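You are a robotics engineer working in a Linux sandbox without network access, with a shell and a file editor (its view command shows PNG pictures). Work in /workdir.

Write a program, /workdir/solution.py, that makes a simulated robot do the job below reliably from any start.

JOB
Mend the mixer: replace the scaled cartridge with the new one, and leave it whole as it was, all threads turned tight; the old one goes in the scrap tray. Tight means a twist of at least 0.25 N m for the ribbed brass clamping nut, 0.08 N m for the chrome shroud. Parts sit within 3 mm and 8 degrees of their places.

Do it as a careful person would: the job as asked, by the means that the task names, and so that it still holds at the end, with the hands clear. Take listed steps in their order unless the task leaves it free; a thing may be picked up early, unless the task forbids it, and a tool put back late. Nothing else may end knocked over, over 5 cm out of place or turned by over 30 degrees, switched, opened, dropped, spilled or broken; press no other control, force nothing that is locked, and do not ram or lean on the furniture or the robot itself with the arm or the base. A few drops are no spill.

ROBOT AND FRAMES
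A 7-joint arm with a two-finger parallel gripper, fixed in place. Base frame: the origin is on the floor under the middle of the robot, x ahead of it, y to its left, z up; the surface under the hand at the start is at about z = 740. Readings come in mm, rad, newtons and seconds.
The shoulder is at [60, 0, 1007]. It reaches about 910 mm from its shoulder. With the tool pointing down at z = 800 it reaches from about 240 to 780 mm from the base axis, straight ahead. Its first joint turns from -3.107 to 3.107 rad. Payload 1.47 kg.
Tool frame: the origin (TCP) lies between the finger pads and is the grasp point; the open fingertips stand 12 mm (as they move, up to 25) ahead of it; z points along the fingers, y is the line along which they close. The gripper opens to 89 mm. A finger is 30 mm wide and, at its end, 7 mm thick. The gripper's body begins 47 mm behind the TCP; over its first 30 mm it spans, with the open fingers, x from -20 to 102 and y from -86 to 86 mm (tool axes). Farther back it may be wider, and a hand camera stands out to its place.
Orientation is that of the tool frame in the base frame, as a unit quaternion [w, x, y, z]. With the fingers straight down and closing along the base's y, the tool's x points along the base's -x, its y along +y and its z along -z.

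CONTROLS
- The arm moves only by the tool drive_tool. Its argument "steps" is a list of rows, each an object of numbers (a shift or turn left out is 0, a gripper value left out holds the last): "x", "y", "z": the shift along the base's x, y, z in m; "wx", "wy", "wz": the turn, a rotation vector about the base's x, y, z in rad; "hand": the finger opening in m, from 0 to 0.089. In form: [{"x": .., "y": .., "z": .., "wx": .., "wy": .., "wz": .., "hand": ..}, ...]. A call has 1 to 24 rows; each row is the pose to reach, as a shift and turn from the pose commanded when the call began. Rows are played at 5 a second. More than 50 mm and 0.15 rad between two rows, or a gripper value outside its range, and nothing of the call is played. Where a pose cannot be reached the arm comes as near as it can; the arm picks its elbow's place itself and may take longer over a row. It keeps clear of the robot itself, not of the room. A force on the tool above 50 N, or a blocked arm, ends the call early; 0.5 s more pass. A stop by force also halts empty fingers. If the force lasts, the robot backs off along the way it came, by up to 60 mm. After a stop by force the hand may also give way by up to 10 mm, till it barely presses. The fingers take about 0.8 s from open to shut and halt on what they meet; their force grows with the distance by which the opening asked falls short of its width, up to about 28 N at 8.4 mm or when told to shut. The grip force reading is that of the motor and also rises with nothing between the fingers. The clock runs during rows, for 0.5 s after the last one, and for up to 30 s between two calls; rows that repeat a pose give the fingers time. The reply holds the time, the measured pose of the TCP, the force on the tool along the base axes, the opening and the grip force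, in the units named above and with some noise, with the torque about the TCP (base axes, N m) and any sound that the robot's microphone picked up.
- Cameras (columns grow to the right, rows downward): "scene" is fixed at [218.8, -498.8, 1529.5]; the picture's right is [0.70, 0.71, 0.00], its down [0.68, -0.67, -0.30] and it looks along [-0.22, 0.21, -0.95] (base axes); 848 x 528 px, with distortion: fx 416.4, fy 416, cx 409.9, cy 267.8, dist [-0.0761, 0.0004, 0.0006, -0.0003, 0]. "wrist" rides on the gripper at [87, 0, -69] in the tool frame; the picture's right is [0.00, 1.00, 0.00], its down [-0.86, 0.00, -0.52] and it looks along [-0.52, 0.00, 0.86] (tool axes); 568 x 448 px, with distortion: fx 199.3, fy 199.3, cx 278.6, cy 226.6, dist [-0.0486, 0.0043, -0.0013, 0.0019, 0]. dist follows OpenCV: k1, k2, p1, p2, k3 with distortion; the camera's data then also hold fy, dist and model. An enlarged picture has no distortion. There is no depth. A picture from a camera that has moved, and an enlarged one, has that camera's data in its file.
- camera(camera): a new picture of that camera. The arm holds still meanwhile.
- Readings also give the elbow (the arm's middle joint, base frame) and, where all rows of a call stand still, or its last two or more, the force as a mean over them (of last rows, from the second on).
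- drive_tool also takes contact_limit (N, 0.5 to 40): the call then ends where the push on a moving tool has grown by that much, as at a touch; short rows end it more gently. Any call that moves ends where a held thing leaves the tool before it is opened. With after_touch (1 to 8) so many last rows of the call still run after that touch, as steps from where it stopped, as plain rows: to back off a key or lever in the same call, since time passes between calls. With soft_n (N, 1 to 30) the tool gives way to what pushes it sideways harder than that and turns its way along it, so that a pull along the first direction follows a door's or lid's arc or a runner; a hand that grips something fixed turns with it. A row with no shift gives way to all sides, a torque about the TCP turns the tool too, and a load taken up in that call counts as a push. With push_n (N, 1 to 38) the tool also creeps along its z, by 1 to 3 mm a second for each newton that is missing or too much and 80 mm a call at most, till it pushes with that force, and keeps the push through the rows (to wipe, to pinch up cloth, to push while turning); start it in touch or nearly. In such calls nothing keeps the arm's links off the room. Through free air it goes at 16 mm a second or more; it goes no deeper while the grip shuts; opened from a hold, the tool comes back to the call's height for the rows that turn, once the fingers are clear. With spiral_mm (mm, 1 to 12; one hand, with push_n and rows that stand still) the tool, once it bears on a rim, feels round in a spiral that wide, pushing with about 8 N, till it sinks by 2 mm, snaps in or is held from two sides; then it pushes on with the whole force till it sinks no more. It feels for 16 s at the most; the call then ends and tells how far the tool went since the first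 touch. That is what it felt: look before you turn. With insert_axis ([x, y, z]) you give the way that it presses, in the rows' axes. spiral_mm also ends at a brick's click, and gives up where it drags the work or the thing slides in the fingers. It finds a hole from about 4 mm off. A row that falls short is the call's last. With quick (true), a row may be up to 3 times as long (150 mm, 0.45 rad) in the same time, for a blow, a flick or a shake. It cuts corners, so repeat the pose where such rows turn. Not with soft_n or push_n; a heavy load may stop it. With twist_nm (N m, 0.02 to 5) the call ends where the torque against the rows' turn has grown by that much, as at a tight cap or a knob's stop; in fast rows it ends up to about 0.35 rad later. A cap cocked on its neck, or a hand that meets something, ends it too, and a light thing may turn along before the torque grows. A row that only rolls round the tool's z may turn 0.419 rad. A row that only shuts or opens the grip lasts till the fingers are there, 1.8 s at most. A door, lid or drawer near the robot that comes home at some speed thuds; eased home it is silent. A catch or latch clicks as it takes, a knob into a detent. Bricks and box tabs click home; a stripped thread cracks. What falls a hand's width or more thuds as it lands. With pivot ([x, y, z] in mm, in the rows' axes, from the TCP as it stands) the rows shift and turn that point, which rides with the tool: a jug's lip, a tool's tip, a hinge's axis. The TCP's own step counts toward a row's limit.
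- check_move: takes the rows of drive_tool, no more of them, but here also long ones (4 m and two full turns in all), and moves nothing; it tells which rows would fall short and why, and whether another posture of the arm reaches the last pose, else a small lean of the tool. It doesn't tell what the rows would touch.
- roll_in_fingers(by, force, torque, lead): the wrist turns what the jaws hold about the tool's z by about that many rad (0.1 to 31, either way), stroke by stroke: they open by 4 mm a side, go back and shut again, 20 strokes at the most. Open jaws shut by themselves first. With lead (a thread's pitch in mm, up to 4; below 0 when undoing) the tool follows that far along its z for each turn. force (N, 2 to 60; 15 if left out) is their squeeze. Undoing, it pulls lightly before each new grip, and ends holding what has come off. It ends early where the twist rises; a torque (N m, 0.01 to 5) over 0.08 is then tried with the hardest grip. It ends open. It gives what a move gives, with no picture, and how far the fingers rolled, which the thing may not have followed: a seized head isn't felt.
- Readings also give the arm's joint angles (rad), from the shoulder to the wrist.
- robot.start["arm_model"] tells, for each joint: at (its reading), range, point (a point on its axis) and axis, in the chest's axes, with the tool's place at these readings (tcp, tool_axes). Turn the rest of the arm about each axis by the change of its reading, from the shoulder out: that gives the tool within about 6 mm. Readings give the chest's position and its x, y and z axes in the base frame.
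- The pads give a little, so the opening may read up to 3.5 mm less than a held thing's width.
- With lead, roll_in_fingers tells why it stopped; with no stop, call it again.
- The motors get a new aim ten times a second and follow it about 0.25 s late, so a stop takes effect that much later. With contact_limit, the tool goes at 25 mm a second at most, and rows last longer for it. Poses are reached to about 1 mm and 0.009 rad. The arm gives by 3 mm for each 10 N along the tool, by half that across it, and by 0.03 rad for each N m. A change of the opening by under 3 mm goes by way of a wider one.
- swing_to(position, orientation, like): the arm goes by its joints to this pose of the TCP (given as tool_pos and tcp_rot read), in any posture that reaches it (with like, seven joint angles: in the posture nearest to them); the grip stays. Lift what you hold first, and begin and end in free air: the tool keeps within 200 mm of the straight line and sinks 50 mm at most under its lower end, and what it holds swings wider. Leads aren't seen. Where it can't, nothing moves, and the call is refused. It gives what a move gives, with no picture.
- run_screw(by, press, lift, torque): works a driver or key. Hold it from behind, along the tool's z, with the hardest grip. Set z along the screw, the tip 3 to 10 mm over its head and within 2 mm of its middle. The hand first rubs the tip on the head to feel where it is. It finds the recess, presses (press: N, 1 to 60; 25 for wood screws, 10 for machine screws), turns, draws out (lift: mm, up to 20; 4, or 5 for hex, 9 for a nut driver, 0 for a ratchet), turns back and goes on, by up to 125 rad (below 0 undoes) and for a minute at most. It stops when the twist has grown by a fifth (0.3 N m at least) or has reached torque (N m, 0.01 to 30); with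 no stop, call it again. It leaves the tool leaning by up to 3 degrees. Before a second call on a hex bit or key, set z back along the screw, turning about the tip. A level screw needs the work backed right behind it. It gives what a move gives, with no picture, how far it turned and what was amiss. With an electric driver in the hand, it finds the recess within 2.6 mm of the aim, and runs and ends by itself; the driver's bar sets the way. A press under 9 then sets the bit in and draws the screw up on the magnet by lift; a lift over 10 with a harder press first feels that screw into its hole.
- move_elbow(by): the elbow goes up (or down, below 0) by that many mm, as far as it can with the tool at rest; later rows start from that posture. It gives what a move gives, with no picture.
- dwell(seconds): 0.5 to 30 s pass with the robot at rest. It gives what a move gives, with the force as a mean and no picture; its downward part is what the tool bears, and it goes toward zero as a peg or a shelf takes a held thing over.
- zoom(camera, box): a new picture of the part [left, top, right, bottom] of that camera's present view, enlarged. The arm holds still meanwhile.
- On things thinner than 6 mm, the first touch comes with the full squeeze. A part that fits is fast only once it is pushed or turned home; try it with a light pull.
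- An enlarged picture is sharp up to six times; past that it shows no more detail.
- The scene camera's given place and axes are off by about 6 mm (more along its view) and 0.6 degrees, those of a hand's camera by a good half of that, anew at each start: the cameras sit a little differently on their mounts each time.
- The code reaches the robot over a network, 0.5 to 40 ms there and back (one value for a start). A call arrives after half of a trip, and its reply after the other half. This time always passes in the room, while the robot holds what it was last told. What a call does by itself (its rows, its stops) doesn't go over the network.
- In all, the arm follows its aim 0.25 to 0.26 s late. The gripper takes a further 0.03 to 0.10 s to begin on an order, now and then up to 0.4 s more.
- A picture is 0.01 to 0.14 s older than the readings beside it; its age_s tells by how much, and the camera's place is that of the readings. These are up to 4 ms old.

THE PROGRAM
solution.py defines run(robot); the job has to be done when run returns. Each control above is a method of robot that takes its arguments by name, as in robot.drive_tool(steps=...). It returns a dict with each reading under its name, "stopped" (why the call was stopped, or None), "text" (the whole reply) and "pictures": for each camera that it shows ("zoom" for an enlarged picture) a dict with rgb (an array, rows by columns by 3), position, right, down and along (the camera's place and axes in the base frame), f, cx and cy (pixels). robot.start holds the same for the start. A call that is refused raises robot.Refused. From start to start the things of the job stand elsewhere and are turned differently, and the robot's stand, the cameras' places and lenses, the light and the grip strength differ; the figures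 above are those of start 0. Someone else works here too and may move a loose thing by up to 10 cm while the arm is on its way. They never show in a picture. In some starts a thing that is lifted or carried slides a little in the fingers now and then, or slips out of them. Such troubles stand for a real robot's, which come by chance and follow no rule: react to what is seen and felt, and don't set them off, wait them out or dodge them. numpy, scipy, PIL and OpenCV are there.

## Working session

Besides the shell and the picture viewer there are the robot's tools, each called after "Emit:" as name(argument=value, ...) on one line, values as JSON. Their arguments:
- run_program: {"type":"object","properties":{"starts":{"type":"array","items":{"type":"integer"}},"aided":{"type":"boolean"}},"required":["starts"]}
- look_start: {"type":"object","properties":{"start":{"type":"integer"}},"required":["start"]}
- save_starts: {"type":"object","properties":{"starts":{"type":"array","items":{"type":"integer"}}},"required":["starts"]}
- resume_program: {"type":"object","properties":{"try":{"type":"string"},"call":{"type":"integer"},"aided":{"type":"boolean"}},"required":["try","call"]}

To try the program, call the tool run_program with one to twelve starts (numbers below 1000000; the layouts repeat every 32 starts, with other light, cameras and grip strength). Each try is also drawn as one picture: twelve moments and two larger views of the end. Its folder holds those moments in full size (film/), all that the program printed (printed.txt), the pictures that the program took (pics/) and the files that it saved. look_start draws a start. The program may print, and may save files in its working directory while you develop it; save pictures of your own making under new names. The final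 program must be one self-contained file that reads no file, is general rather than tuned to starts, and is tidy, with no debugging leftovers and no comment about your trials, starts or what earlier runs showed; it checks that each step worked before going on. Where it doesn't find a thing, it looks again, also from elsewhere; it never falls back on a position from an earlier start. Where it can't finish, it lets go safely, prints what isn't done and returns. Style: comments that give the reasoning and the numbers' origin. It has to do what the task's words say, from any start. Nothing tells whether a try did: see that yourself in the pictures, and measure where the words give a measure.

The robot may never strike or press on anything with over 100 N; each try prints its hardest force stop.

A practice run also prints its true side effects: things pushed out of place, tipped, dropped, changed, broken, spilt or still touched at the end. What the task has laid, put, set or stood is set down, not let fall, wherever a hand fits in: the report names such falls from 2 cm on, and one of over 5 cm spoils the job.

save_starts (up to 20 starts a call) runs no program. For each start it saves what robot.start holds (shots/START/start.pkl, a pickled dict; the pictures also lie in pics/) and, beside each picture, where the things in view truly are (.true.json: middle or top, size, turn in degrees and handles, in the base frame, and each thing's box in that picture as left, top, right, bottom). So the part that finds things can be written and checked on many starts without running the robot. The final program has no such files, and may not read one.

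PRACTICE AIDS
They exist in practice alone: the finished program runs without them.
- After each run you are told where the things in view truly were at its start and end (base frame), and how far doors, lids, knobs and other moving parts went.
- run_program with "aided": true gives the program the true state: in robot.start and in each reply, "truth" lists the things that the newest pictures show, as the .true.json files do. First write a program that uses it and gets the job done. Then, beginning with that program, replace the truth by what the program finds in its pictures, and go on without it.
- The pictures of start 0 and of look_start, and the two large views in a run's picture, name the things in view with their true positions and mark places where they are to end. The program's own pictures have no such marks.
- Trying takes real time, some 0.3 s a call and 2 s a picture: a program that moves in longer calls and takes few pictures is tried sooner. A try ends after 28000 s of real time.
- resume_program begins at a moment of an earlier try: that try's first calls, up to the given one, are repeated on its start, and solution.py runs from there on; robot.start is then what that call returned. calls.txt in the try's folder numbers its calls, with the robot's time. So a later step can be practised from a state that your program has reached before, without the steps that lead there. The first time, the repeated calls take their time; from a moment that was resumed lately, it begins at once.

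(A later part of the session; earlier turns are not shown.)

```bash
cd /workdir && cat aid1.py && cat t1.py && cat dv.py && cat lg.sh && cat mont.py && ls runs runs/010_start3 | head -80
```

```text
import math
import numpy as np, cv2
from scipy.spatial.transform import Rotation
np.set_printoptions(precision=1,suppress=True,linewidth=160)
SHOULDER=np.array([60.,0.])
def wrap(a): return (a+math.pi)%(2*math.pi)-math.pi
def unit(a): return np.array([math.cos(a),math.sin(a)])
def bearing(v): return math.atan2(v[1],v[0])
def hand_axes(psi,lean=0.):
    c,s=math.cos(psi),math.sin(psi)
    return np.array([[c,s,0],[s,-c,0],[0,0,-1.]])@Rotation.from_rotvec([0,lean,0]).as_matrix()
def tips(op): return float(np.interp(op,[0,10,25,35,45,55,70,89],[24.4,25.3,25.1,24.8,23.6,22.1,19,12.6]))
class Fail(Exception): pass
class Arm:
    def __init__(s,robot):
        s.r=robot; s.truth={}; s.read(robot.start); s.lens=robot.start['pictures']['wrist']
    def read(s,o):
        s.o=o
        if 'tool_pos' in o:
            s.p=np.array(o['tool_pos'],float); q=o['tcp_rot']; s.R=Rotation.from_quat([q[1],q[2],q[3],q[0]]).as_matrix()
            s.F=np.array(o.get('mean force',o['ft_force'])); s.T=np.array(o['ft_torque']); s.op=o['opening']; s.q=np.array(o['joint angles'])
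        if 'truth' in o: s.truth.update({t['name']:t for t in o['truth']}); s.fresh={t['name'] for t in o['truth']}
        return o
    @property
    def psi(s): return bearing(s.R[:,1])+math.pi/2
    def log(s,tag='',n=None):
        o=s.o
        extra={k:v for k,v in o.items() if k not in ('clock','tool_pos','tcp_rot','ft_force','ft_torque','opening','finger_force','joint angles','elbow','chest position','chest axes','stopped',"joints allow a turn about the tool's z of",'text','truth','pictures','mean force')}
        t=s.truth.get(n) if n in s.fresh else None
        print(f"{tag} t={o.get('clock')} p={s.p} psi={math.degrees(wrap(s.psi)):.1f} F={s.F} Tz={s.T[2]} op={s.op} j7={s.q[6]:.1f} {(o['stopped'] or '')[:110]} {extra or ''}", (f"| {t['centre']} y{t['yaw']} t{t['tilt']} {t['foot_top_z']}" if t else ''))
    def play(s,rows,hand=None,**kw):
        st=[]
        for d,w in rows:
            r=dict(zip(('x','y','z','wx','wy','wz'),[float(v) for v in (*np.array(d)/1000,*w)]))
            if hand is not None: r['hand']=hand/1000
            st.append(r)
        return s.read(s.r.drive_tool(steps=st,**kw))
    def shift(s,d,step=40,hold=0,**kw):
        d=np.array(d,float); n=max(1,math.ceil(np.linalg.norm(d)/step))
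        return s.play([(d*min(i,n)/n,(0,0,0)) for i in range(1,n+1+hold)],**kw)
    def go(s,p,psi=None,lean=0.,hand=None,step=40):
        p=np.array(p,float)
        psi0=s.psi; psi=psi0 if psi is None else psi
        j7=s.q[6]+wrap(bearing(p[:2]-SHOULDER)-bearing(s.p[:2]-SHOULDER))
        turn=wrap(psi-psi0)
        if abs(j7-turn)>3.2 and abs(turn)>0.3: turn-=math.copysign(2*math.pi,turn)
        p0,R0=s.p.copy(),s.R.copy()
        rest=Rotation.from_matrix(R0.T@Rotation.from_rotvec([0,0,-turn]).as_matrix()@hand_axes(psi,lean)).as_rotvec()
        if np.linalg.norm(rest)<0.005 and abs(turn)<0.005: rest=rest*0; turn=0
        n=max(1,math.ceil(1.25*max(np.linalg.norm(p-p0)/step,(abs(turn)+np.linalg.norm(rest))/0.14)))
        u=np.arange(1,n+1)/n; u=u-0.25*np.sin(2*math.pi*u)/(2*math.pi)
        last=0.
        pose=lambda t:Rotation.from_rotvec([0,0,turn*t])*Rotation.from_matrix(R0)*Rotation.from_rotvec(rest*t)
        for i in range(0,n,20):
            part=u[i:i+20]
            o=s.play([((p-p0)*(t-last),(pose(t)*pose(last).inv()).as_rotvec()) for t in part],hand=hand)
            last=part[-1]
            if o['stopped']: s.log('STOP'); raise Fail(o['stopped'])
    def settle(s,p,psi=None,lean=0.,hand=None):
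        psi=s.psi if psi is None else psi
        s.go(p,psi,lean,hand)
        for k in range(3):
            if Rotation.from_matrix(hand_axes(psi,lean)@s.R.T).magnitude()<0.007: break
            s.go(p,psi,lean)
        for k in range(4):
            if np.linalg.norm(p-s.p)<0.4: break
            s.shift(p-s.p)
    def grip(s,mm,n=2): return s.play([((0,0,0),(0,0,0))]*n,hand=mm)
    def cam(s): return s.read(s.r.camera(camera='wrist'))['pictures']['wrist']
    def zoom(s,P,half):
        d=s.R.T@(np.array(P,float)-s.p)-[87,0,-69]; z=d@[-.517,0,.856]; x=d[1]/z; y=d@[-.856,0,-.517]/z
        L=s.lens; k=1+L['dist'][0]*(x*x+y*y); u=L['cx']+L['f']*x*k; v=L['cy']+L['f']*y*k; h=half*L['f']/z; w=h*568/448
        return s.read(s.r.zoom(camera='wrist',box=[int(max(0,u-w)),int(max(0,v-h)),int(min(568,u+w)),int(min(448,v+h))]))['pictures']['zoom']
Z=740
PARTS={ # name: width, seat foot z, height, tips above foot
 'chrome mixer lever':(43,875,28,2),'chrome shroud':(53,820.5,54,18),'red stop ring':(33,863,7,0.7),'ribbed brass clamping nut':(46,830,33,8),
 'white slip washer':(33,854,5,0.7),'scaled cartridge':(24,820,72,35.5),'new cartridge':(24,820,72,35.5)}
def run(robot):
    a=Arm(robot)
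    try: job(a)
    except Fail as e: print('FAIL',e)
def job(a):
    robot=a.r
    t=a.truth['chrome shroud']; M=np.array(t['centre'][:2]); L=math.radians(t['yaw']+180)
    P=lambda xy,z:np.array([xy[0],xy[1],z])
    W=lambda x,y:M+x*unit(L)+y*unit(L+math.pi/2)
    a.go(P(a.p[:2],1040)); a.go(P(W(-100,80),1040),L+math.pi); a.cam()
    for ps in (L+math.pi,L-math.pi/2,L):
        a.go(P(M,960),ps); a.cam(); a.zoom(P(M,770),100)
    print({n:(t.get('centre'),t['yaw'],t['size']) for n,t in a.truth.items() if n=='leaflet'})
    taken=[(a.truth['new cartridge']['centre'][:2],110),(a.truth['scrap']['top'][:2],140),(M,130),(W(100,0),130)]
    def spot():
        c=[W(x,y) for x in range(-400,300,10) for y in range(100,271,10)]
        c=[p for p in c if 330<np.linalg.norm(p-SHOULDER)<620 and all(np.linalg.norm(p-q)>r for q,r in taken)]
        p=min(c,key=lambda p:np.linalg.norm(p-M)); taken.append((p,95)); return p
    out=bearing(M-SHOULDER)
    def tcp(n,foot): w,_,h,up=PARTS[n]; return foot+up+tips(w)
    def show(n): a.zoom(a.p+[0,0,-30],45); a.log('  held',n)
    def park(n,xy,z=Z,psi=None):
        w=PARTS[n][0]
        a.go(P(xy,a.p[2]),psi); a.go(P(xy,tcp(n,z)+15),psi); show(n)
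        a.shift((0,0,-20),step=2,contact_limit=2.5); a.log('  down',n)
        a.grip(w+14); a.shift((0,0,45),hand=w+14); a.go(P(xy,850),hand=89); a.zoom(P(xy,755),60); a.log('  parked',n); a.go(P(xy,935))
    def take(n,psi,thread=None):
        w,foot,h,up=PARTS[n]
        a.go(P(M,935),psi); a.zoom(P(M,860),40); a.go(P(M,tcp(n,foot)+20),psi,hand=w+16); a.settle(P(M,tcp(n,foot)),psi); a.grip(0,3); a.log(n,n)
        if abs(a.op-w)>3: raise Fail('grip')
        if thread:
            for k in range(3):
                o=a.read(robot.roll_in_fingers(by=-thread,force=30,lead=-1.5,torque=1.)); a.log('  roll',n)
                if a.op<w+3: break
            else: raise Fail('thread')
        a.shift((0,0,6),step=3); a.go(P(M,tcp(n,900)),step=20); show(n)
    take('chrome mixer lever',L+math.pi); p=spot(); taken.append((p+60*unit(L),80)); park('chrome mixer lever',p)
    for n,th in (('chrome shroud',20),('red stop ring',0),('ribbed brass clamping nut',30),('white slip washer',0)):
        take(n,out,th); p=spot(); park(n,p,psi=bearing(p-SHOULDER))
    take('scaled cartridge',L+math.pi); p=np.array(a.truth['scrap']['top'][:2]); park('scaled cartridge',p,744,psi=bearing(p-SHOULDER))
    for ps in (L+math.pi,L):
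        a.go(P(M,910),ps); a.zoom(P(M,835),35)
    def pick(n,psi=None):
        w=PARTS[n][0]; t=a.truth[n]; p=np.array(t['centre'][:2])
        if 'lever' in n: psi=math.radians(t['yaw']); p=p+29*unit(psi)
        ps=bearing(p-SHOULDER) if psi is None else psi
        a.go(P(a.p[:2],935)); a.go(P(p,935),ps); a.go(P(p,850),ps); a.zoom(P(p,755),60)
        t=a.truth[n]; q=np.array(t['centre'][:2])+(29*unit(psi) if 'lever' in n else 0)
        if np.linalg.norm(q-p)>2: print('MOVED',n,p,q)
        p=q
        if 'cartridge' in n: p=p-1.5*unit(ps-math.pi/2)
        for k,d in enumerate((0,) if psi is not None else (-math.pi/2,0)):
            a.go(P(p,tcp(n,Z)+20),ps+d,hand=w+16); a.settle(P(p,tcp(n,Z)),ps+d); a.grip(0,3); a.log('pick '+n,n)
            if abs(a.op-w)>3: raise Fail('grip')
            p=p+a.R[:2,1]*(a.R[:2,1]@(a.p[:2]-p))
            if d: a.grip(w+16); a.shift((0,0,20))
        off=a.R.T@P(p-a.p[:2],0)
        a.shift((0,0,10),step=5); a.go(P(p,tcp(n,900))); show(n)
        return off
    def put(n,psi,off,lim=6):
        w,foot,h,up=PARTS[n]
        c=M-(hand_axes(psi)@off)[:2]
        a.go(P(c,tcp(n,900)),psi); a.settle(P(c,tcp(n,896 if 'new' not in n else 850)),psi); show(n)
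        d=a.p[2]-tcp(n,foot)+4
        while d>0:
            o=a.shift((0,0,-min(d,44)),step=2,contact_limit=lim); d-=44; a.log('  in',n)
            if o['stopped']: break
        print('   short by',a.p[2]-tcp(n,foot))
        return a.p[2]-tcp(n,foot)
    def spiral(n,f=10):
        a.play([((0,0,0),(0,0,0))]*3,push_n=f,spiral_mm=3); a.log('  spiral',n)
    def leave(n):
        a.grip(PARTS[n][0]+14); a.go(P(M,935),hand=PARTS[n][0]+14); a.zoom(P(M,860),40); a.log('  left',n)
    n='new cartridge'; off=pick(n,math.radians(a.truth[n]['yaw']))
    if put(n,L+math.pi,off)>2: spiral(n)
    a.play([((0,0,0),(0,0,0))]*5,push_n=15); a.log('  push',n); leave(n)
    n='white slip washer'; off=pick(n)
    if put(n,out,off,3)>2: spiral(n)
    leave(n)
    for n,tq in (('ribbed brass clamping nut',0.4),('red stop ring',0),('chrome shroud',0.15)):
        off=pick(n); r=put(n,out,off,4)
        if r>(8 if tq else 2): spiral(n)
        if tq:
            for k in range(3):
                o=a.read(robot.roll_in_fingers(by=31,force=25,lead=1.5,torque=tq)); a.log('  roll',n); print(o['stopped'])
                if o['stopped']: break
            a.grip(0,3); a.log('  regrip',n)
            for k in range(5):
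                a.play([((0,0,0),(0,0,-0.004))]*3); a.log('  twist',n)
                if abs(a.T[2])>tq: break
        leave(n)
    n='chrome mixer lever'; off=pick(n)
    if put(n,L+math.pi,off)>3: spiral(n)
    a.play([((0,0,0),(0,0,0))]*5,push_n=15); a.log('  push',n); leave(n)
    a.go(P(M,1000),hand=89); a.cam()
    for n,t in a.truth.items(): print(n,t.get('centre'),t['yaw'],t.get('tilt'),t.get('foot_top_z'))
from dv import *
import pickle,time
exec(open('src/a_base.py').read()+open('src/b_view.py').read())
for s in range(32):
    d=pickle.load(open(f'shots/{s}/start.pkl','rb'))
    T={t['name']:t for t in json.load(open(f'shots/{s}/pics/000_scene.true.json'))['things']}
    M=np.array(T['chrome shroud']['centre'][:2]); L=math.radians(T['chrome shroud']['yaw']+180)
    o=''
    for c in('scene','wrist'):
        p=d['pictures'][c]
        if c=='wrist': p.update(on_hand=True,gap=0.36)
        v=View(p); g=Map(v,np.array(d['tool_pos'][:2])*1.25,220,6,744).grey
        f=Map(v,SHOULDER+[200,0],900,5,744,g)
        o+=' '+c+' '+' '.join('(%.2f %.0f %.0f)'%(sc,length(m-M),math.degrees(wrap(a-L,math.pi))) for sc,m,a in plate_candidates(f)[:3])
    print(s,o)
for run,M,L in (('010_start2',(350,-515),0),('010_start3',(565,400),math.pi/2),('010_start12',(400,-515),0)):
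    pose=np.array([*M,L]); S=[]
    for p in pics(run,'zoom')[:3]:
        v=View(p)
        for k,r in enumerate(rivet_places(pose)):
            px=find_rivet(v,r,10)
            if px is not None: S.append((v,k,px))
    print(len(S),*fit_plate(S,pose))
import json, glob, cv2, numpy as np, math
np.set_printoptions(precision=2,suppress=True,linewidth=170)
def load(f):
    p=json.load(open(f[:-4]+'.json')); p={k:(np.array(v,float) if isinstance(v,list) else v) for k,v in p.items()}
    p['rgb']=cv2.imread(f)[...,::-1].copy(); p['file']=f; return p
def pics(run,kind='*'): return [load(f) for f in sorted(glob.glob(f'runs/{run}/pics/*_{kind}.png'))]
#!/bin/bash
sed -E "s/\{'[0-9.]+ times; it has[^}]*\}//; s/\{'stopped in row[^}]*\}//; s/stopped in row [0-9]+: the force on the tool changed[^|{]*/TOUCH /; s/  +/ /g; s/t=None //" runs/$1/printed.txt
import sys, cv2, numpy as np
def mont(files,out,cols=2,w=None,label=True):
    ims=[cv2.imread(f) if isinstance(f,str) else f for f in files]
    H,W=ims[0].shape[:2]
    if w: H=int(H*w/W); W=w
    o=[]
    for f,i in zip(files,ims):
        s=min(W/i.shape[1],H/i.shape[0]); j=cv2.resize(i,(int(i.shape[1]*s),int(i.shape[0]*s)),interpolation=cv2.INTER_AREA if s<1 else cv2.INTER_CUBIC)
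        c=np.zeros((H,W,3),np.uint8); c[:j.shape[0],:j.shape[1]]=j
        if label and isinstance(f,str): cv2.putText(c,f.split('/')[-1][:-4] if label is True else f,(4,16),0,0.5,(0,255,255),1)
        o.append(c)
    while len(o)%cols: o.append(np.zeros((H,W,3),np.uint8))
    cv2.imwrite(out,np.vstack([np.hstack(o[i:i+cols]) for i in range(0,len(o),cols)]))
if __name__=='__main__':
    mont(sys.argv[4:],sys.argv[1],int(sys.argv[2]),int(sys.argv[3]) or None)
runs:
002_start1
004_start16
004_start18
004_start2
005_start2
006_start2
007_start2
008_start2
009_start2
010_start12
010_start2
010_start3
011_start3
012_start3

runs/010_start3:
calls.txt
film
film.png
pics
printed.txt
solution.py
```

View /workdir/start0/pics/000_scene.png

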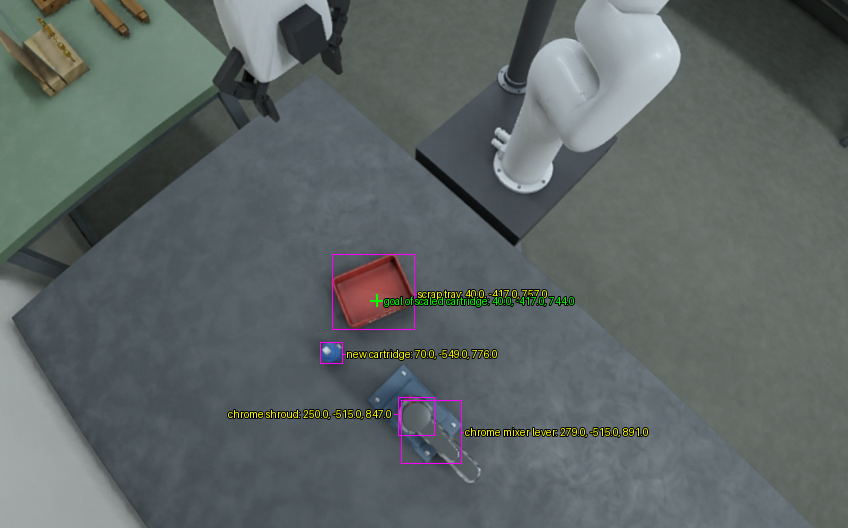

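View /workdir/start0/pics/000_wrist.png

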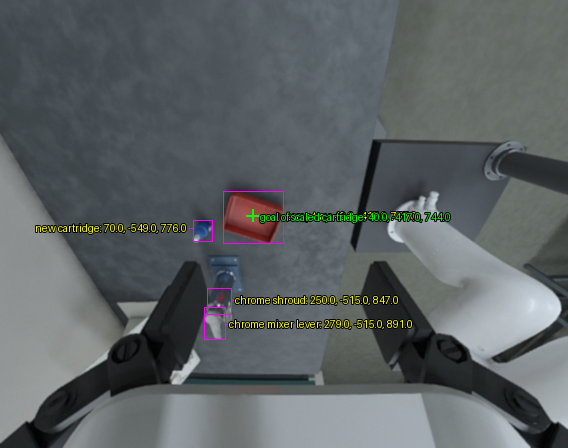

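```bash
cd /workdir && ls runs/010_start12/pics | grep -v json | tr '\n' ' ' && ./lg.sh runs/010_start12 2>/dev/null || ./lg.sh 010_start12
```

```text
000_scene.png 000_wrist.png 003_wrist.png 005_wrist.png 006_zoom.png 009_wrist.png 010_zoom.png 012_wrist.png 013_zoom.png 017_zoom.png 029_zoom.png 032_zoom.png 038_zoom.png 042_zoom.png 055_zoom.png 060_zoom.png 066_zoom.png 069_zoom.png 077_zoom.png 081_zoom.png 087_zoom.png 090_zoom.png 105_zoom.png 109_zoom.png 115_zoom.png 118_zoom.png 128_zoom.png 132_zoom.png 137_zoom.png 140_zoom.png 151_zoom.png 154_zoom.png 160_zoom.png 163_zoom.png 166_zoom.png 171_zoom.png 181_zoom.png 191_zoom.png 198_zoom.png 203_zoom.png 223_zoom.png 230_zoom.png 235_zoom.png 239_zoom.png 259_zoom.png 266_zoom.png 281_zoom.png 285_zoom.png 306_zoom.png 313_zoom.png 317_zoom.png 321_zoom.png 338_zoom.png 345_zoom.png 355_zoom.png 359_zoom.png 369_zoom.png 376_zoom.png 381_zoom.png 383_wrist.png {'leaflet': ([689.0, -725.0, 873.0], 165.0, [420.0, 193.0, 265.0])}
chrome mixer lever t=25.7 p=[ 400.3 -515.5 900.2] psi=-180.0 F=[ 0.7 0.4 -0. ] Tz=-0.07 op=43.3 j7=2.1 | [429.0, -515.0, 891.0] y-180.0 t3 [873.0, 909.0]
 held p=[ 399.2 -514.4 926.2] psi=180.0 F=[-0.6 -0.2 -1. ] Tz=0.02 op=43.3 j7=2.1 | [428.0, -514.0, 917.0] y-180.0 t3 [898.0, 935.0]
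 held p=[ 328.8 -403.2 779. ] psi=-180.0 F=[ 0.3 -0.4 -1.4] Tz=-0.02 op=43.3 j7=2.1 | [358.0, -403.0, 769.0] y-180.0 t3 [751.0, 788.0]
 down t=33.2 p=[ 329.2 -404.3 764.8] psi=180.0 F=[ 0.1 -1.2 -0.2] Tz=-0.05 op=43.3 j7=2.1 TOUCH | [358.0, -404.0, 755.0] y-180.0 t3 [737.0, 773.0]
 parked p=[ 331.2 -405.5 849.7] psi=180.0 F=[-0.1 0. 0.2] Tz=0.02 op=88.9 j7=2.1 | [357.0, -404.0, 756.0] y180.0 t0 [740.0, 771.0]
chrome shroud t=47.9 p=[ 400.5 -515.7 860.9] psi=-56.8 F=[-0.5 -0.2 0.3] Tz=0.01 op=54.0 j7=0.0 | [400.0, -515.0, 847.0] y-180.0 t0 [820.0, 875.0]
 roll t=97.7 p=[ 400. -514. 870.2] psi=123.2 F=[-0.7 -0.6 -0.4] Tz=-0.01 op=54.0 j7=-3.0 it has come off its thread and is still held {'fingers rolled': -12.566, 'strokes': 5} | [400.0, -514.0, 856.0] y179.0 t0 [828.0, 883.0]
 held p=[ 399.7 -514.8 939. ] psi=123.3 F=[-0.4 0.2 -0.3] Tz=0.02 op=54.0 j7=-3.0 | [400.0, -515.0, 925.0] y179.0 t1 [897.0, 953.0]
 held p=[ 470.5 -382.6 794.4] psi=-43.2 F=[-0.2 0.4 -0.2] Tz=0.02 op=54.0 j7=0.0 | [470.0, -383.0, 780.0] y13.0 t1 [752.0, 808.0]
 down t=110.0 p=[ 471.3 -385.5 781.8] psi=-43.2 F=[ 0. 0. -0.1] Tz=-0.01 op=54.0 j7=0.0 TOUCH | [471.0, -385.0, 768.0] y13.0 t1 [740.0, 796.0]
 parked p=[ 472.1 -385.3 849.8] psi=-43.3 F=[ 0.3 -0.2 -0.3] Tz=0.02 op=89.0 j7=0.0 | [471.0, -385.0, 767.0] y13.0 t0 [740.0, 794.0]
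red stop ring t=120.0 p=[ 399.7 -515.1 888.8] psi=-56.4 F=[ 0. 0.1 -0.1] Tz=-0.04 op=33.2 j7=-0.0 | [400.0, -515.0, 866.0] y-179.0 t0 [863.0, 870.0]
 held p=[ 398.7 -516. 925.8] psi=-56.3 F=[ 0.6 0.5 -0.4] Tz=-0.04 op=33.2 j7=-0.0 | [399.0, -516.0, 904.0] y-179.0 t0 [900.0, 907.0]
 held p=[ 400. -314. 777.2] psi=-43.1 F=[-0.4 -0.1 -1. ] Tz=-0.02 op=33.2 j7=0.0 | [400.0, -314.0, 755.0] y-166.0 t0 [751.0, 758.0]
 down t=127.6 p=[ 401.5 -315.7 765.8] psi=-43.1 F=[-0.7 0. 0.2] Tz=0.01 op=33.2 j7=0.0 TOUCH | [402.0, -316.0, 744.0] y-166.0 t0 [740.0, 747.0]
 parked p=[ 401.6 -315.3 850.6] psi=-43.1 F=[-0.1 -0.6 -0.2] Tz=0.01 op=88.5 j7=0.0 | [402.0, -316.0, 743.0] y-166.0 t0 [740.0, 747.0]
ribbed brass clamping nut t=141.0 p=[ 400.3 -515.2 861.9] psi=-56.6 F=[-0.1 -0. 0.1] Tz=-0.06 op=47.2 j7=-0.0 | [400.0, -515.0, 846.0] y-180.0 t0 [830.0, 863.0]
 roll t=207.0 p=[ 399.9 -515.3 865.7] psi=113.6 F=[-0. 0. -0.1] Tz=-0.02 op=70.2 j7=-2.9 {'fingers rolled': -15.533, 'strokes': 6} | [400.0, -515.0, 850.0] y-8.0 t0 [834.0, 867.0]
 roll t=252.6 p=[ 399.7 -514.7 874.1] psi=113.4 F=[ 0.2 0.5 -1.6] Tz=-0.01 op=46.3 j7=-2.9 it has come off its thread and is still held {'fingers rolled': -9.425, 'strokes': 4} | [400.0, -515.0, 858.0] y173.0 t1 [841.0, 874.0]
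 held p=[ 399.2 -515.7 932.2] psi=113.5 F=[ 0.1 -0.1 -1.7] Tz=0.02 op=46.3 j7=-2.9 | [399.0, -516.0, 916.0] y173.0 t1 [899.0, 933.0]
 held p=[ 229.5 -383.3 786.2] psi=-66.5 F=[ 0.3 0. -1.1] Tz=0.0 op=46.3 j7=-0.0 | [229.0, -383.0, 770.0] y-7.0 t1 [753.0, 786.0]
 down t=265.7 p=[ 229.6 -384.2 773.3] psi=-66.3 F=[-0.3 0.4 0.2] Tz=0.03 op=46.3 j7=-0.0 TOUCH | [229.0, -384.0, 757.0] y-6.0 t0 [740.0, 773.0]
 parked p=[ 230.9 -382.8 851.1] psi=-66.3 F=[-0.2 0.3 0. ] Tz=0.0 op=88.7 j7=0.0 | [229.0, -384.0, 756.0] y-6.0 t0 [740.0, 773.0]
white slip washer t=277.8 p=[ 400.2 -515. 880. ] psi=-56.2 F=[0.2 0.1 0.1] Tz=0.02 op=33.6 j7=-0.0 | [400.0, -515.0, 857.0] y-179.0 t0 [854.0, 859.0]
 held p=[ 398.7 -514.9 926.9] psi=-56.2 F=[-0.3 0. 0. ] Tz=0.0 op=33.6 j7=-0.0 | [399.0, -515.0, 903.0] y-179.0 t1 [901.0, 906.0]
 held p=[ 302. -304.6 779.4] psi=-52.0 F=[0.2 0.6 0.9] Tz=-0.02 op=33.6 j7=0.0 | [302.0, -304.0, 756.0] y-175.0 t0 [753.0, 758.0]
 down t=285.7 p=[ 301.6 -304. 766.1] psi=-52.0 F=[-0.1 -0.1 -0.3] Tz=0.0 op=33.6 j7=0.0 TOUCH | [302.0, -304.0, 743.0] y-175.0 t0 [740.0, 745.0]
 parked p=[ 302.7 -305.7 848.7] psi=-52.0 F=[-0.1 -0.1 -0.6] Tz=0.03 op=88.9 j7=0.0 | [302.0, -304.0, 742.0] y-175.0 t0 [740.0, 745.0]
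scaled cartridge t=300.5 p=[ 400.5 -514.6 880.7] psi=180.0 F=[0.1 0.1 0.3] Tz=0.0 op=23.8 j7=2.1 | [400.0, -513.0, 856.0] y-180.0 t0 [820.0, 892.0]
 held p=[ 399. -515.4 960. ] psi=180.0 F=[ 0.5 -0.5 -1.5] Tz=-0.01 op=23.8 j7=2.1 | [398.0, -514.0, 935.0] y-180.0 t0 [899.0, 971.0]
 held p=[ 139.9 -600.2 822.2] psi=-82.1 F=[ 0.6 -0.1 -1.2] Tz=-0.03 op=23.8 j7=-0.0 | [139.0, -601.0, 798.0] y-82.0 t0 [762.0, 834.0]
 down t=310.8 p=[ 141. -599.5 804.6] psi=-82.1 F=[0.1 0.5 0.3] Tz=-0.03 op=23.8 j7=-0.0 TOUCH | [140.0, -600.0, 780.0] y-82.0 t0 [744.0, 816.0]
 parked p=[ 140.1 -601.5 849.7] psi=-82.1 F=[-0.5 -0.6 -0.2] Tz=-0.01 op=88.5 j7=-0.0 | [140.0, -600.0, 780.0] y-82.0 t0 [744.0, 816.0]
pick new cartridge t=337.3 p=[ 185.8 -486.3 799.6] psi=88.8 F=[-0.2 -0.1 0.1] Tz=0.03 op=23.9 j7=-2.7 | [187.0, -487.0, 776.0] y89.0 t0 [740.0, 812.0]
 held p=[ 183.6 -486.2 960.1] psi=88.8 F=[ 0.3 0.4 -0.2] Tz=-0.02 op=23.7 j7=-2.8 | [185.0, -486.0, 936.0] y96.0 t0 [900.0, 972.0]
 held p=[ 398.9 -516.2 911.5] psi=-179.9 F=[0.4 0.4 0.2] Tz=-0.01 op=23.7 j7=2.2 | [399.0, -515.0, 888.0] y-173.0 t0 [852.0, 924.0]
 in t=356.8 p=[ 400.6 -514.9 892.6] psi=179.8 F=[0.7 0.5 0.2] Tz=-0.06 op=23.7 j7=2.2 TOUCH | [400.0, -514.0, 869.0] y-173.0 t0 [833.0, 905.0]
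 short by 11.986666666666679
 spiral t=365.3 p=[ 400.1 -513.3 880.2] psi=178.6 F=[0.2 0.1 6.4] Tz=0.02 op=24.1 j7=2.2 stopped in row 3: it sank and bears again, or is held from two sides; the commanded pose is now the measured o {'the tool went since the first touch': [-0.2, 1.6, -12.3], 'stopped in row 3': 'it sank and bears again, or is held from two sides; the commanded pose is now the measured one'} | [400.0, -513.0, 856.0] y-177.0 t2 [820.0, 893.0]
 push t=366.8 p=[ 400.5 -514.2 879.5] psi=178.5 F=[-2.5 3.5 11.4] Tz=0.0 op=24.1 j7=2.2 | [400.0, -513.0, 856.0] y-176.0 t1 [820.0, 892.0]
 left p=[ 398.3 -514. 925.8] psi=178.6 F=[ 0.2 -0.2 -0.2] Tz=-0.01 op=37.6 j7=2.2 | [400.0, -514.0, 856.0] y-176.0 t0 [820.0, 892.0]
pick white slip washer t=385.1 p=[ 301.4 -304.6 765.6] psi=-141.6 F=[ 0. -0.1 0.1] Tz=-0.03 op=33.4 j7=1.6 | [302.0, -304.0, 743.0] y-175.0 t0 [740.0, 745.0]
pick white slip washer t=395.6 p=[ 302.2 -304.5 765.8] psi=-51.6 F=[0. 0. 0.3] Tz=0.0 op=33.8 j7=0.1 | [302.0, -304.0, 743.0] y-175.0 t0 [740.0, 745.0]
 held p=[ 300.4 -300.5 927.1] psi=-51.4 F=[ 0.7 -0.3 -0.3] Tz=-0.01 op=33.8 j7=-0.1 | [300.0, -301.0, 904.0] y-175.0 t0 [901.0, 906.0]
 held p=[ 401.2 -514.9 922.4] psi=-56.5 F=[ 0.1 -0.5 -0.1] Tz=-0.01 op=33.8 j7=0.1 | [401.0, -515.0, 899.0] y-180.0 t0 [896.0, 902.0]
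 in t=409.1 p=[ 401.5 -515.4 880. ] psi=-56.6 F=[-1.8 -0.4 0.6] Tz=-0.03 op=33.8 j7=0.1 TOUCH | [401.0, -515.0, 857.0] y-180.0 t0 [854.0, 859.0]
 short by 0.4399999999999409
 left p=[ 399.3 -516.9 934.4] psi=-56.6 F=[ 0.2 0.4 -0.6] Tz=-0.04 op=46.8 j7=0.1 | [401.0, -515.0, 856.0] y-177.0 t0 [854.0, 859.0]
pick ribbed brass clamping nut t=424.2 p=[ 227.7 -383.9 770.4] psi=-156.2 F=[-0.1 0.1 -0.1] Tz=0.0 op=46.4 j7=1.6 | [229.0, -384.0, 757.0] y-6.0 t0 [740.0, 773.0]
pick ribbed brass clamping nut t=435.6 p=[ 228.6 -383.2 772. ] psi=-66.1 F=[0.1 0.1 0.1] Tz=-0.02 op=46.4 j7=0.1 | [229.0, -384.0, 757.0] y-6.0 t0 [740.0, 773.0]
 held p=[ 228.8 -383.4 930.5] psi=-66.1 F=[ 0.3 -0.1 -0.9] Tz=0.01 op=46.4 j7=-0.0 | [229.0, -384.0, 915.0] y-6.0 t0 [898.0, 932.0]
 held p=[ 400.3 -515.9 928.2] psi=-56.8 F=[ 0.2 0.6 -1.4] Tz=0.01 op=46.4 j7=0.1 | [401.0, -516.0, 913.0] y3.0 t0 [896.0, 929.0]
 in t=448.5 p=[ 399.5 -514.3 883.8] psi=-56.8 F=[-0.4 -0.6 -0.8] Tz=-0.01 op=46.4 j7=0.1 | [400.0, -515.0, 868.0] y3.0 t0 [852.0, 885.0]
 in t=451.2 p=[ 399.8 -514.7 866.6] psi=-56.8 F=[ 0.3 -0.3 0.5] Tz=0.0 op=46.4 j7=0.1 TOUCH | [400.0, -515.0, 851.0] y3.0 t0 [834.0, 867.0]
 short by 5.149999999999977
 roll t=516.3 p=[ 399.4 -514.5 862.8] psi=133.0 F=[ 0.1 0.1 -0.1] Tz=0.0 op=70.0 j7=2.7 {'fingers rolled': 18.675, 'strokes': 7} | [400.0, -515.0, 846.0] y13.0 t0 [830.0, 863.0]
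None
 roll t=537.7 p=[ 399.9 -514.8 863.5] psi=-68.0 F=[ 0.1 -0.2 -0.2] Tz=0.01 op=70.0 j7=0.1 the twist at the wrist rose to the torque asked for {'fingers rolled': 0.192, 'strokes': 2} | [400.0, -515.0, 846.0] y-9.0 t0 [830.0, 863.0]
the twist at the wrist rose to the torque asked for
 regrip t=539.2 p=[ 399.9 -514.8 863.5] psi=-68.0 F=[-0. -0.1 0.1] Tz=0.1 op=46.5 j7=0.1 | [400.0, -515.0, 846.0] y-9.0 t0 [830.0, 863.0]
 twist t=540.3 p=[ 399.9 -514.8 863.5] psi=-68.0 F=[0.1 0.2 0.5] Tz=0.08 op=46.5 j7=0.1 | [400.0, -515.0, 846.0] y-9.0 t0 [830.0, 863.0]
 twist t=541.4 p=[ 399.9 -514.8 863.5] psi=-68.1 F=[-2.1 1.9 0.9] Tz=0.19 op=46.5 j7=0.1 | [400.0, -515.0, 846.0] y-9.0 t0 [830.0, 863.0]
 twist t=542.5 p=[ 399.9 -514.9 863.5] psi=-68.1 F=[-2.5 2.5 1.2] Tz=0.1 op=46.5 j7=0.1 | [400.0, -515.0, 846.0] y-9.0 t0 [830.0, 863.0]
 twist t=543.7 p=[ 399.9 -514.9 863.5] psi=-68.2 F=[-1.9 2.3 1.4] Tz=0.3 op=46.5 j7=0.1 | [400.0, -515.0, 846.0] y-9.0 t0 [830.0, 863.0]
 twist t=544.8 p=[ 399.9 -514.9 863.5] psi=-68.4 F=[-2.8 2.1 2. ] Tz=0.17 op=46.5 j7=0.1 | [400.0, -515.0, 846.0] y-9.0 t0 [830.0, 863.0]
 left p=[ 397.8 -512.8 936.8] psi=-69.1 F=[ 1.4 -0.2 0.1] Tz=0.0 op=60.1 j7=0.1 | [400.0, -515.0, 846.0] y-9.0 t0 [830.0, 863.0]
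pick red stop ring t=559.6 p=[ 401.5 -316.5 765.9] psi=-132.5 F=[-0.1 0.1 -0.4] Tz=-0.02 op=33.1 j7=1.4 | [402.0, -316.0, 744.0] y-166.0 t0 [741.0, 748.0]
pick red stop ring t=570.8 p=[ 401.4 -315.6 764.9] psi=-42.6 F=[-0.1 -0.1 -0.1] Tz=-0.01 op=33.2 j7=-0.0 | [402.0, -316.0, 744.0] y-165.0 t0 [740.0, 747.0]
 held p=[ 401.5 -318.6 928.7] psi=-42.6 F=[-0.3 -0.3 -0.9] Tz=-0.01 op=33.2 j7=-0.0 | [402.0, -319.0, 907.0] y-165.0 t0 [904.0, 911.0]
 held p=[ 400.3 -514.1 921.6] psi=-56.9 F=[0.7 0. 0. ] Tz=-0.03 op=33.2 j7=-0.1 | [401.0, -515.0, 900.0] y-179.0 t0 [897.0, 904.0]
 in t=583.5 p=[ 400.1 -513.8 887.9] psi=-56.9 F=[ 0.3 -0.4 0.4] Tz=-0.02 op=33.2 j7=-0.1 TOUCH | [401.0, -515.0, 866.0] y-179.0 t0 [863.0, 870.0]
 short by -0.6600000000000819
 left p=[ 400.7 -514.9 933.9] psi=-56.9 F=[0.7 0.1 0.7] Tz=-0.02 op=46.9 j7=-0.1 | [401.0, -515.0, 866.0] y-179.0 t0 [863.0, 870.0]
pick chrome shroud t=596.4 p=[ 471.1 -385.2 780.5] psi=-133.1 F=[ 0. 0. -0.2] Tz=0.01 op=54.0 j7=1.4 | [471.0, -385.0, 767.0] y13.0 t0 [740.0, 795.0]
pick chrome shroud t=606.1 p=[ 471. -385.3 780.4] psi=-43.2 F=[ 0.1 -0. -0.1] Tz=-0.03 op=53.9 j7=-0.0 | [471.0, -385.0, 767.0] y13.0 t0 [740.0, 795.0]
 held p=[ 473. -385.9 940.9] psi=-43.2 F=[-0.2 0.5 -0.1] Tz=0.02 op=53.9 j7=-0.0 | [473.0, -386.0, 928.0] y13.0 t0 [900.0, 955.0]
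 held p=[ 399.3 -514.9 934.9] psi=-56.5 F=[ 1.3 0.6 -1. ] Tz=0.02 op=53.9 j7=-0.1 | [399.0, -515.0, 922.0] y0.0 t0 [894.0, 949.0]
 in t=618.7 p=[ 400.4 -515. 890.2] psi=-56.5 F=[ 0.3 0.9 -0.9] Tz=-0.02 op=53.9 j7=-0.1 | [400.0, -515.0, 877.0] y0.0 t0 [850.0, 905.0]
 in t=622.3 p=[ 400.2 -515.3 862.8] psi=-56.5 F=[0.1 0.2 0.1] Tz=-0.02 op=53.9 j7=-0.1 TOUCH | [400.0, -515.0, 850.0] y0.0 t0 [822.0, 877.0]
 short by 1.8999999999999773
 roll t=660.2 p=[ 399.6 -515.2 860.6] psi=-177.6 F=[-0.5 0.3 0.2] Tz=0.0 op=67.2 j7=1.9 the twist at the wrist rose to the torque asked for {'fingers rolled': 8.587, 'strokes': 5} | [400.0, -515.0, 847.0] y-177.0 t0 [820.0, 875.0]
the twist at the wrist rose to the torque asked for
 regrip t=661.8 p=[ 399.7 -515.2 860.8] psi=-177.6 F=[0. 0.1 0.1] Tz=0.0 op=53.0 j7=1.9 | [400.0, -515.0, 847.0] y-177.0 t0 [820.0, 875.0]
 twist t=662.9 p=[ 399.7 -515.2 860.8] psi=-177.6 F=[-0.1 -0. -0.1] Tz=0.0 op=53.0 j7=1.9 | [400.0, -515.0, 847.0] y-177.0 t0 [820.0, 875.0]
 twist t=664.0 p=[ 399.7 -515.2 860.8] psi=-177.9 F=[-0.3 0.2 -0.3] Tz=0.18 op=53.0 j7=1.9 | [400.0, -515.0, 847.0] y-177.0 t0 [820.0, 875.0]
 left p=[ 398.9 -515.4 935.6] psi=-177.9 F=[ 0.4 1.1 -0.2] Tz=-0.03 op=67.1 j7=1.9 | [400.0, -515.0, 847.0] y-177.0 t0 [820.0, 875.0]
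pick chrome mixer lever t=675.7 p=[ 327.9 -404.4 765.9] psi=179.9 F=[-0.2 0.4 1.6] Tz=0.04 op=43.4 j7=1.8 | [357.0, -404.0, 756.0] y180.0 t0 [740.0, 771.0]
 held p=[ 330.2 -404.8 925.3] psi=179.9 F=[ 1.2 0.7 -0.4] Tz=0.04 op=43.4 j7=2.1 | [359.0, -405.0, 915.0] y180.0 t0 [899.0, 931.0]
 held p=[ 398.9 -514.6 922.2] psi=179.9 F=[ 0. 0.4 -1.1] Tz=-0.01 op=43.4 j7=1.9 | [428.0, -515.0, 912.0] y180.0 t0 [896.0, 928.0]
 in t=686.5 p=[ 400. -515.2 902.4] psi=179.9 F=[ 0.2 -0.4 0.5] Tz=0.0 op=43.4 j7=1.9 TOUCH | [429.0, -515.0, 892.0] y180.0 t0 [876.0, 908.0]
 short by 1.5599999999999454
 push t=688.1 p=[ 399.9 -515.3 902.3] psi=-179.9 F=[ 0.2 4.2 11.2] Tz=0.01 op=43.4 j7=1.9 | [429.0, -515.0, 892.0] y-180.0 t0 [876.0, 908.0]
 left p=[ 399.1 -516.3 925.6] psi=180.0 F=[-0.4 -0.4 0. ] Tz=0.0 op=56.8 j7=1.9 | [430.0, -515.0, 891.0] y-179.0 t2 [874.0, 908.0]
new cartridge [400.0, -514.0, 856.0] -177.0 0 [820.0, 892.0]
chrome mixer lever [430.0, -515.0, 891.0] -179.0 2 [874.0, 908.0]
chrome shroud [400.0, -515.0, 847.0] -177.0 0 [820.0, 875.0]
scrap None -26.0 None None
scrap tray [140.0, -601.0, 757.0] -26.0 0 [740.0, 775.0]
leaflet [689.0, -725.0, 873.0] 165.0 0 [740.0, 1005.0]
red stop ring [401.0, -515.0, 866.0] -179.0 0 [863.0, 870.0]
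scaled cartridge [140.0, -600.0, 780.0] -82.0 0 [744.0, 816.0]
ribbed brass clamping nut [400.0, -515.0, 846.0] -9.0 0 [830.0, 863.0]
white slip washer [401.0, -515.0, 856.0] -177.0 0 [854.0, 859.0]
```

```bash
cd /workdir && python3 mont.py v/a.png 5 380 $(ls runs/010_start12/pics/*zoom.png | head -25) && python3 mont.py v/b.png 5 380 $(ls runs/010_start12/pics/*zoom.png | tail -n +26)
```

```text
(no output)
```

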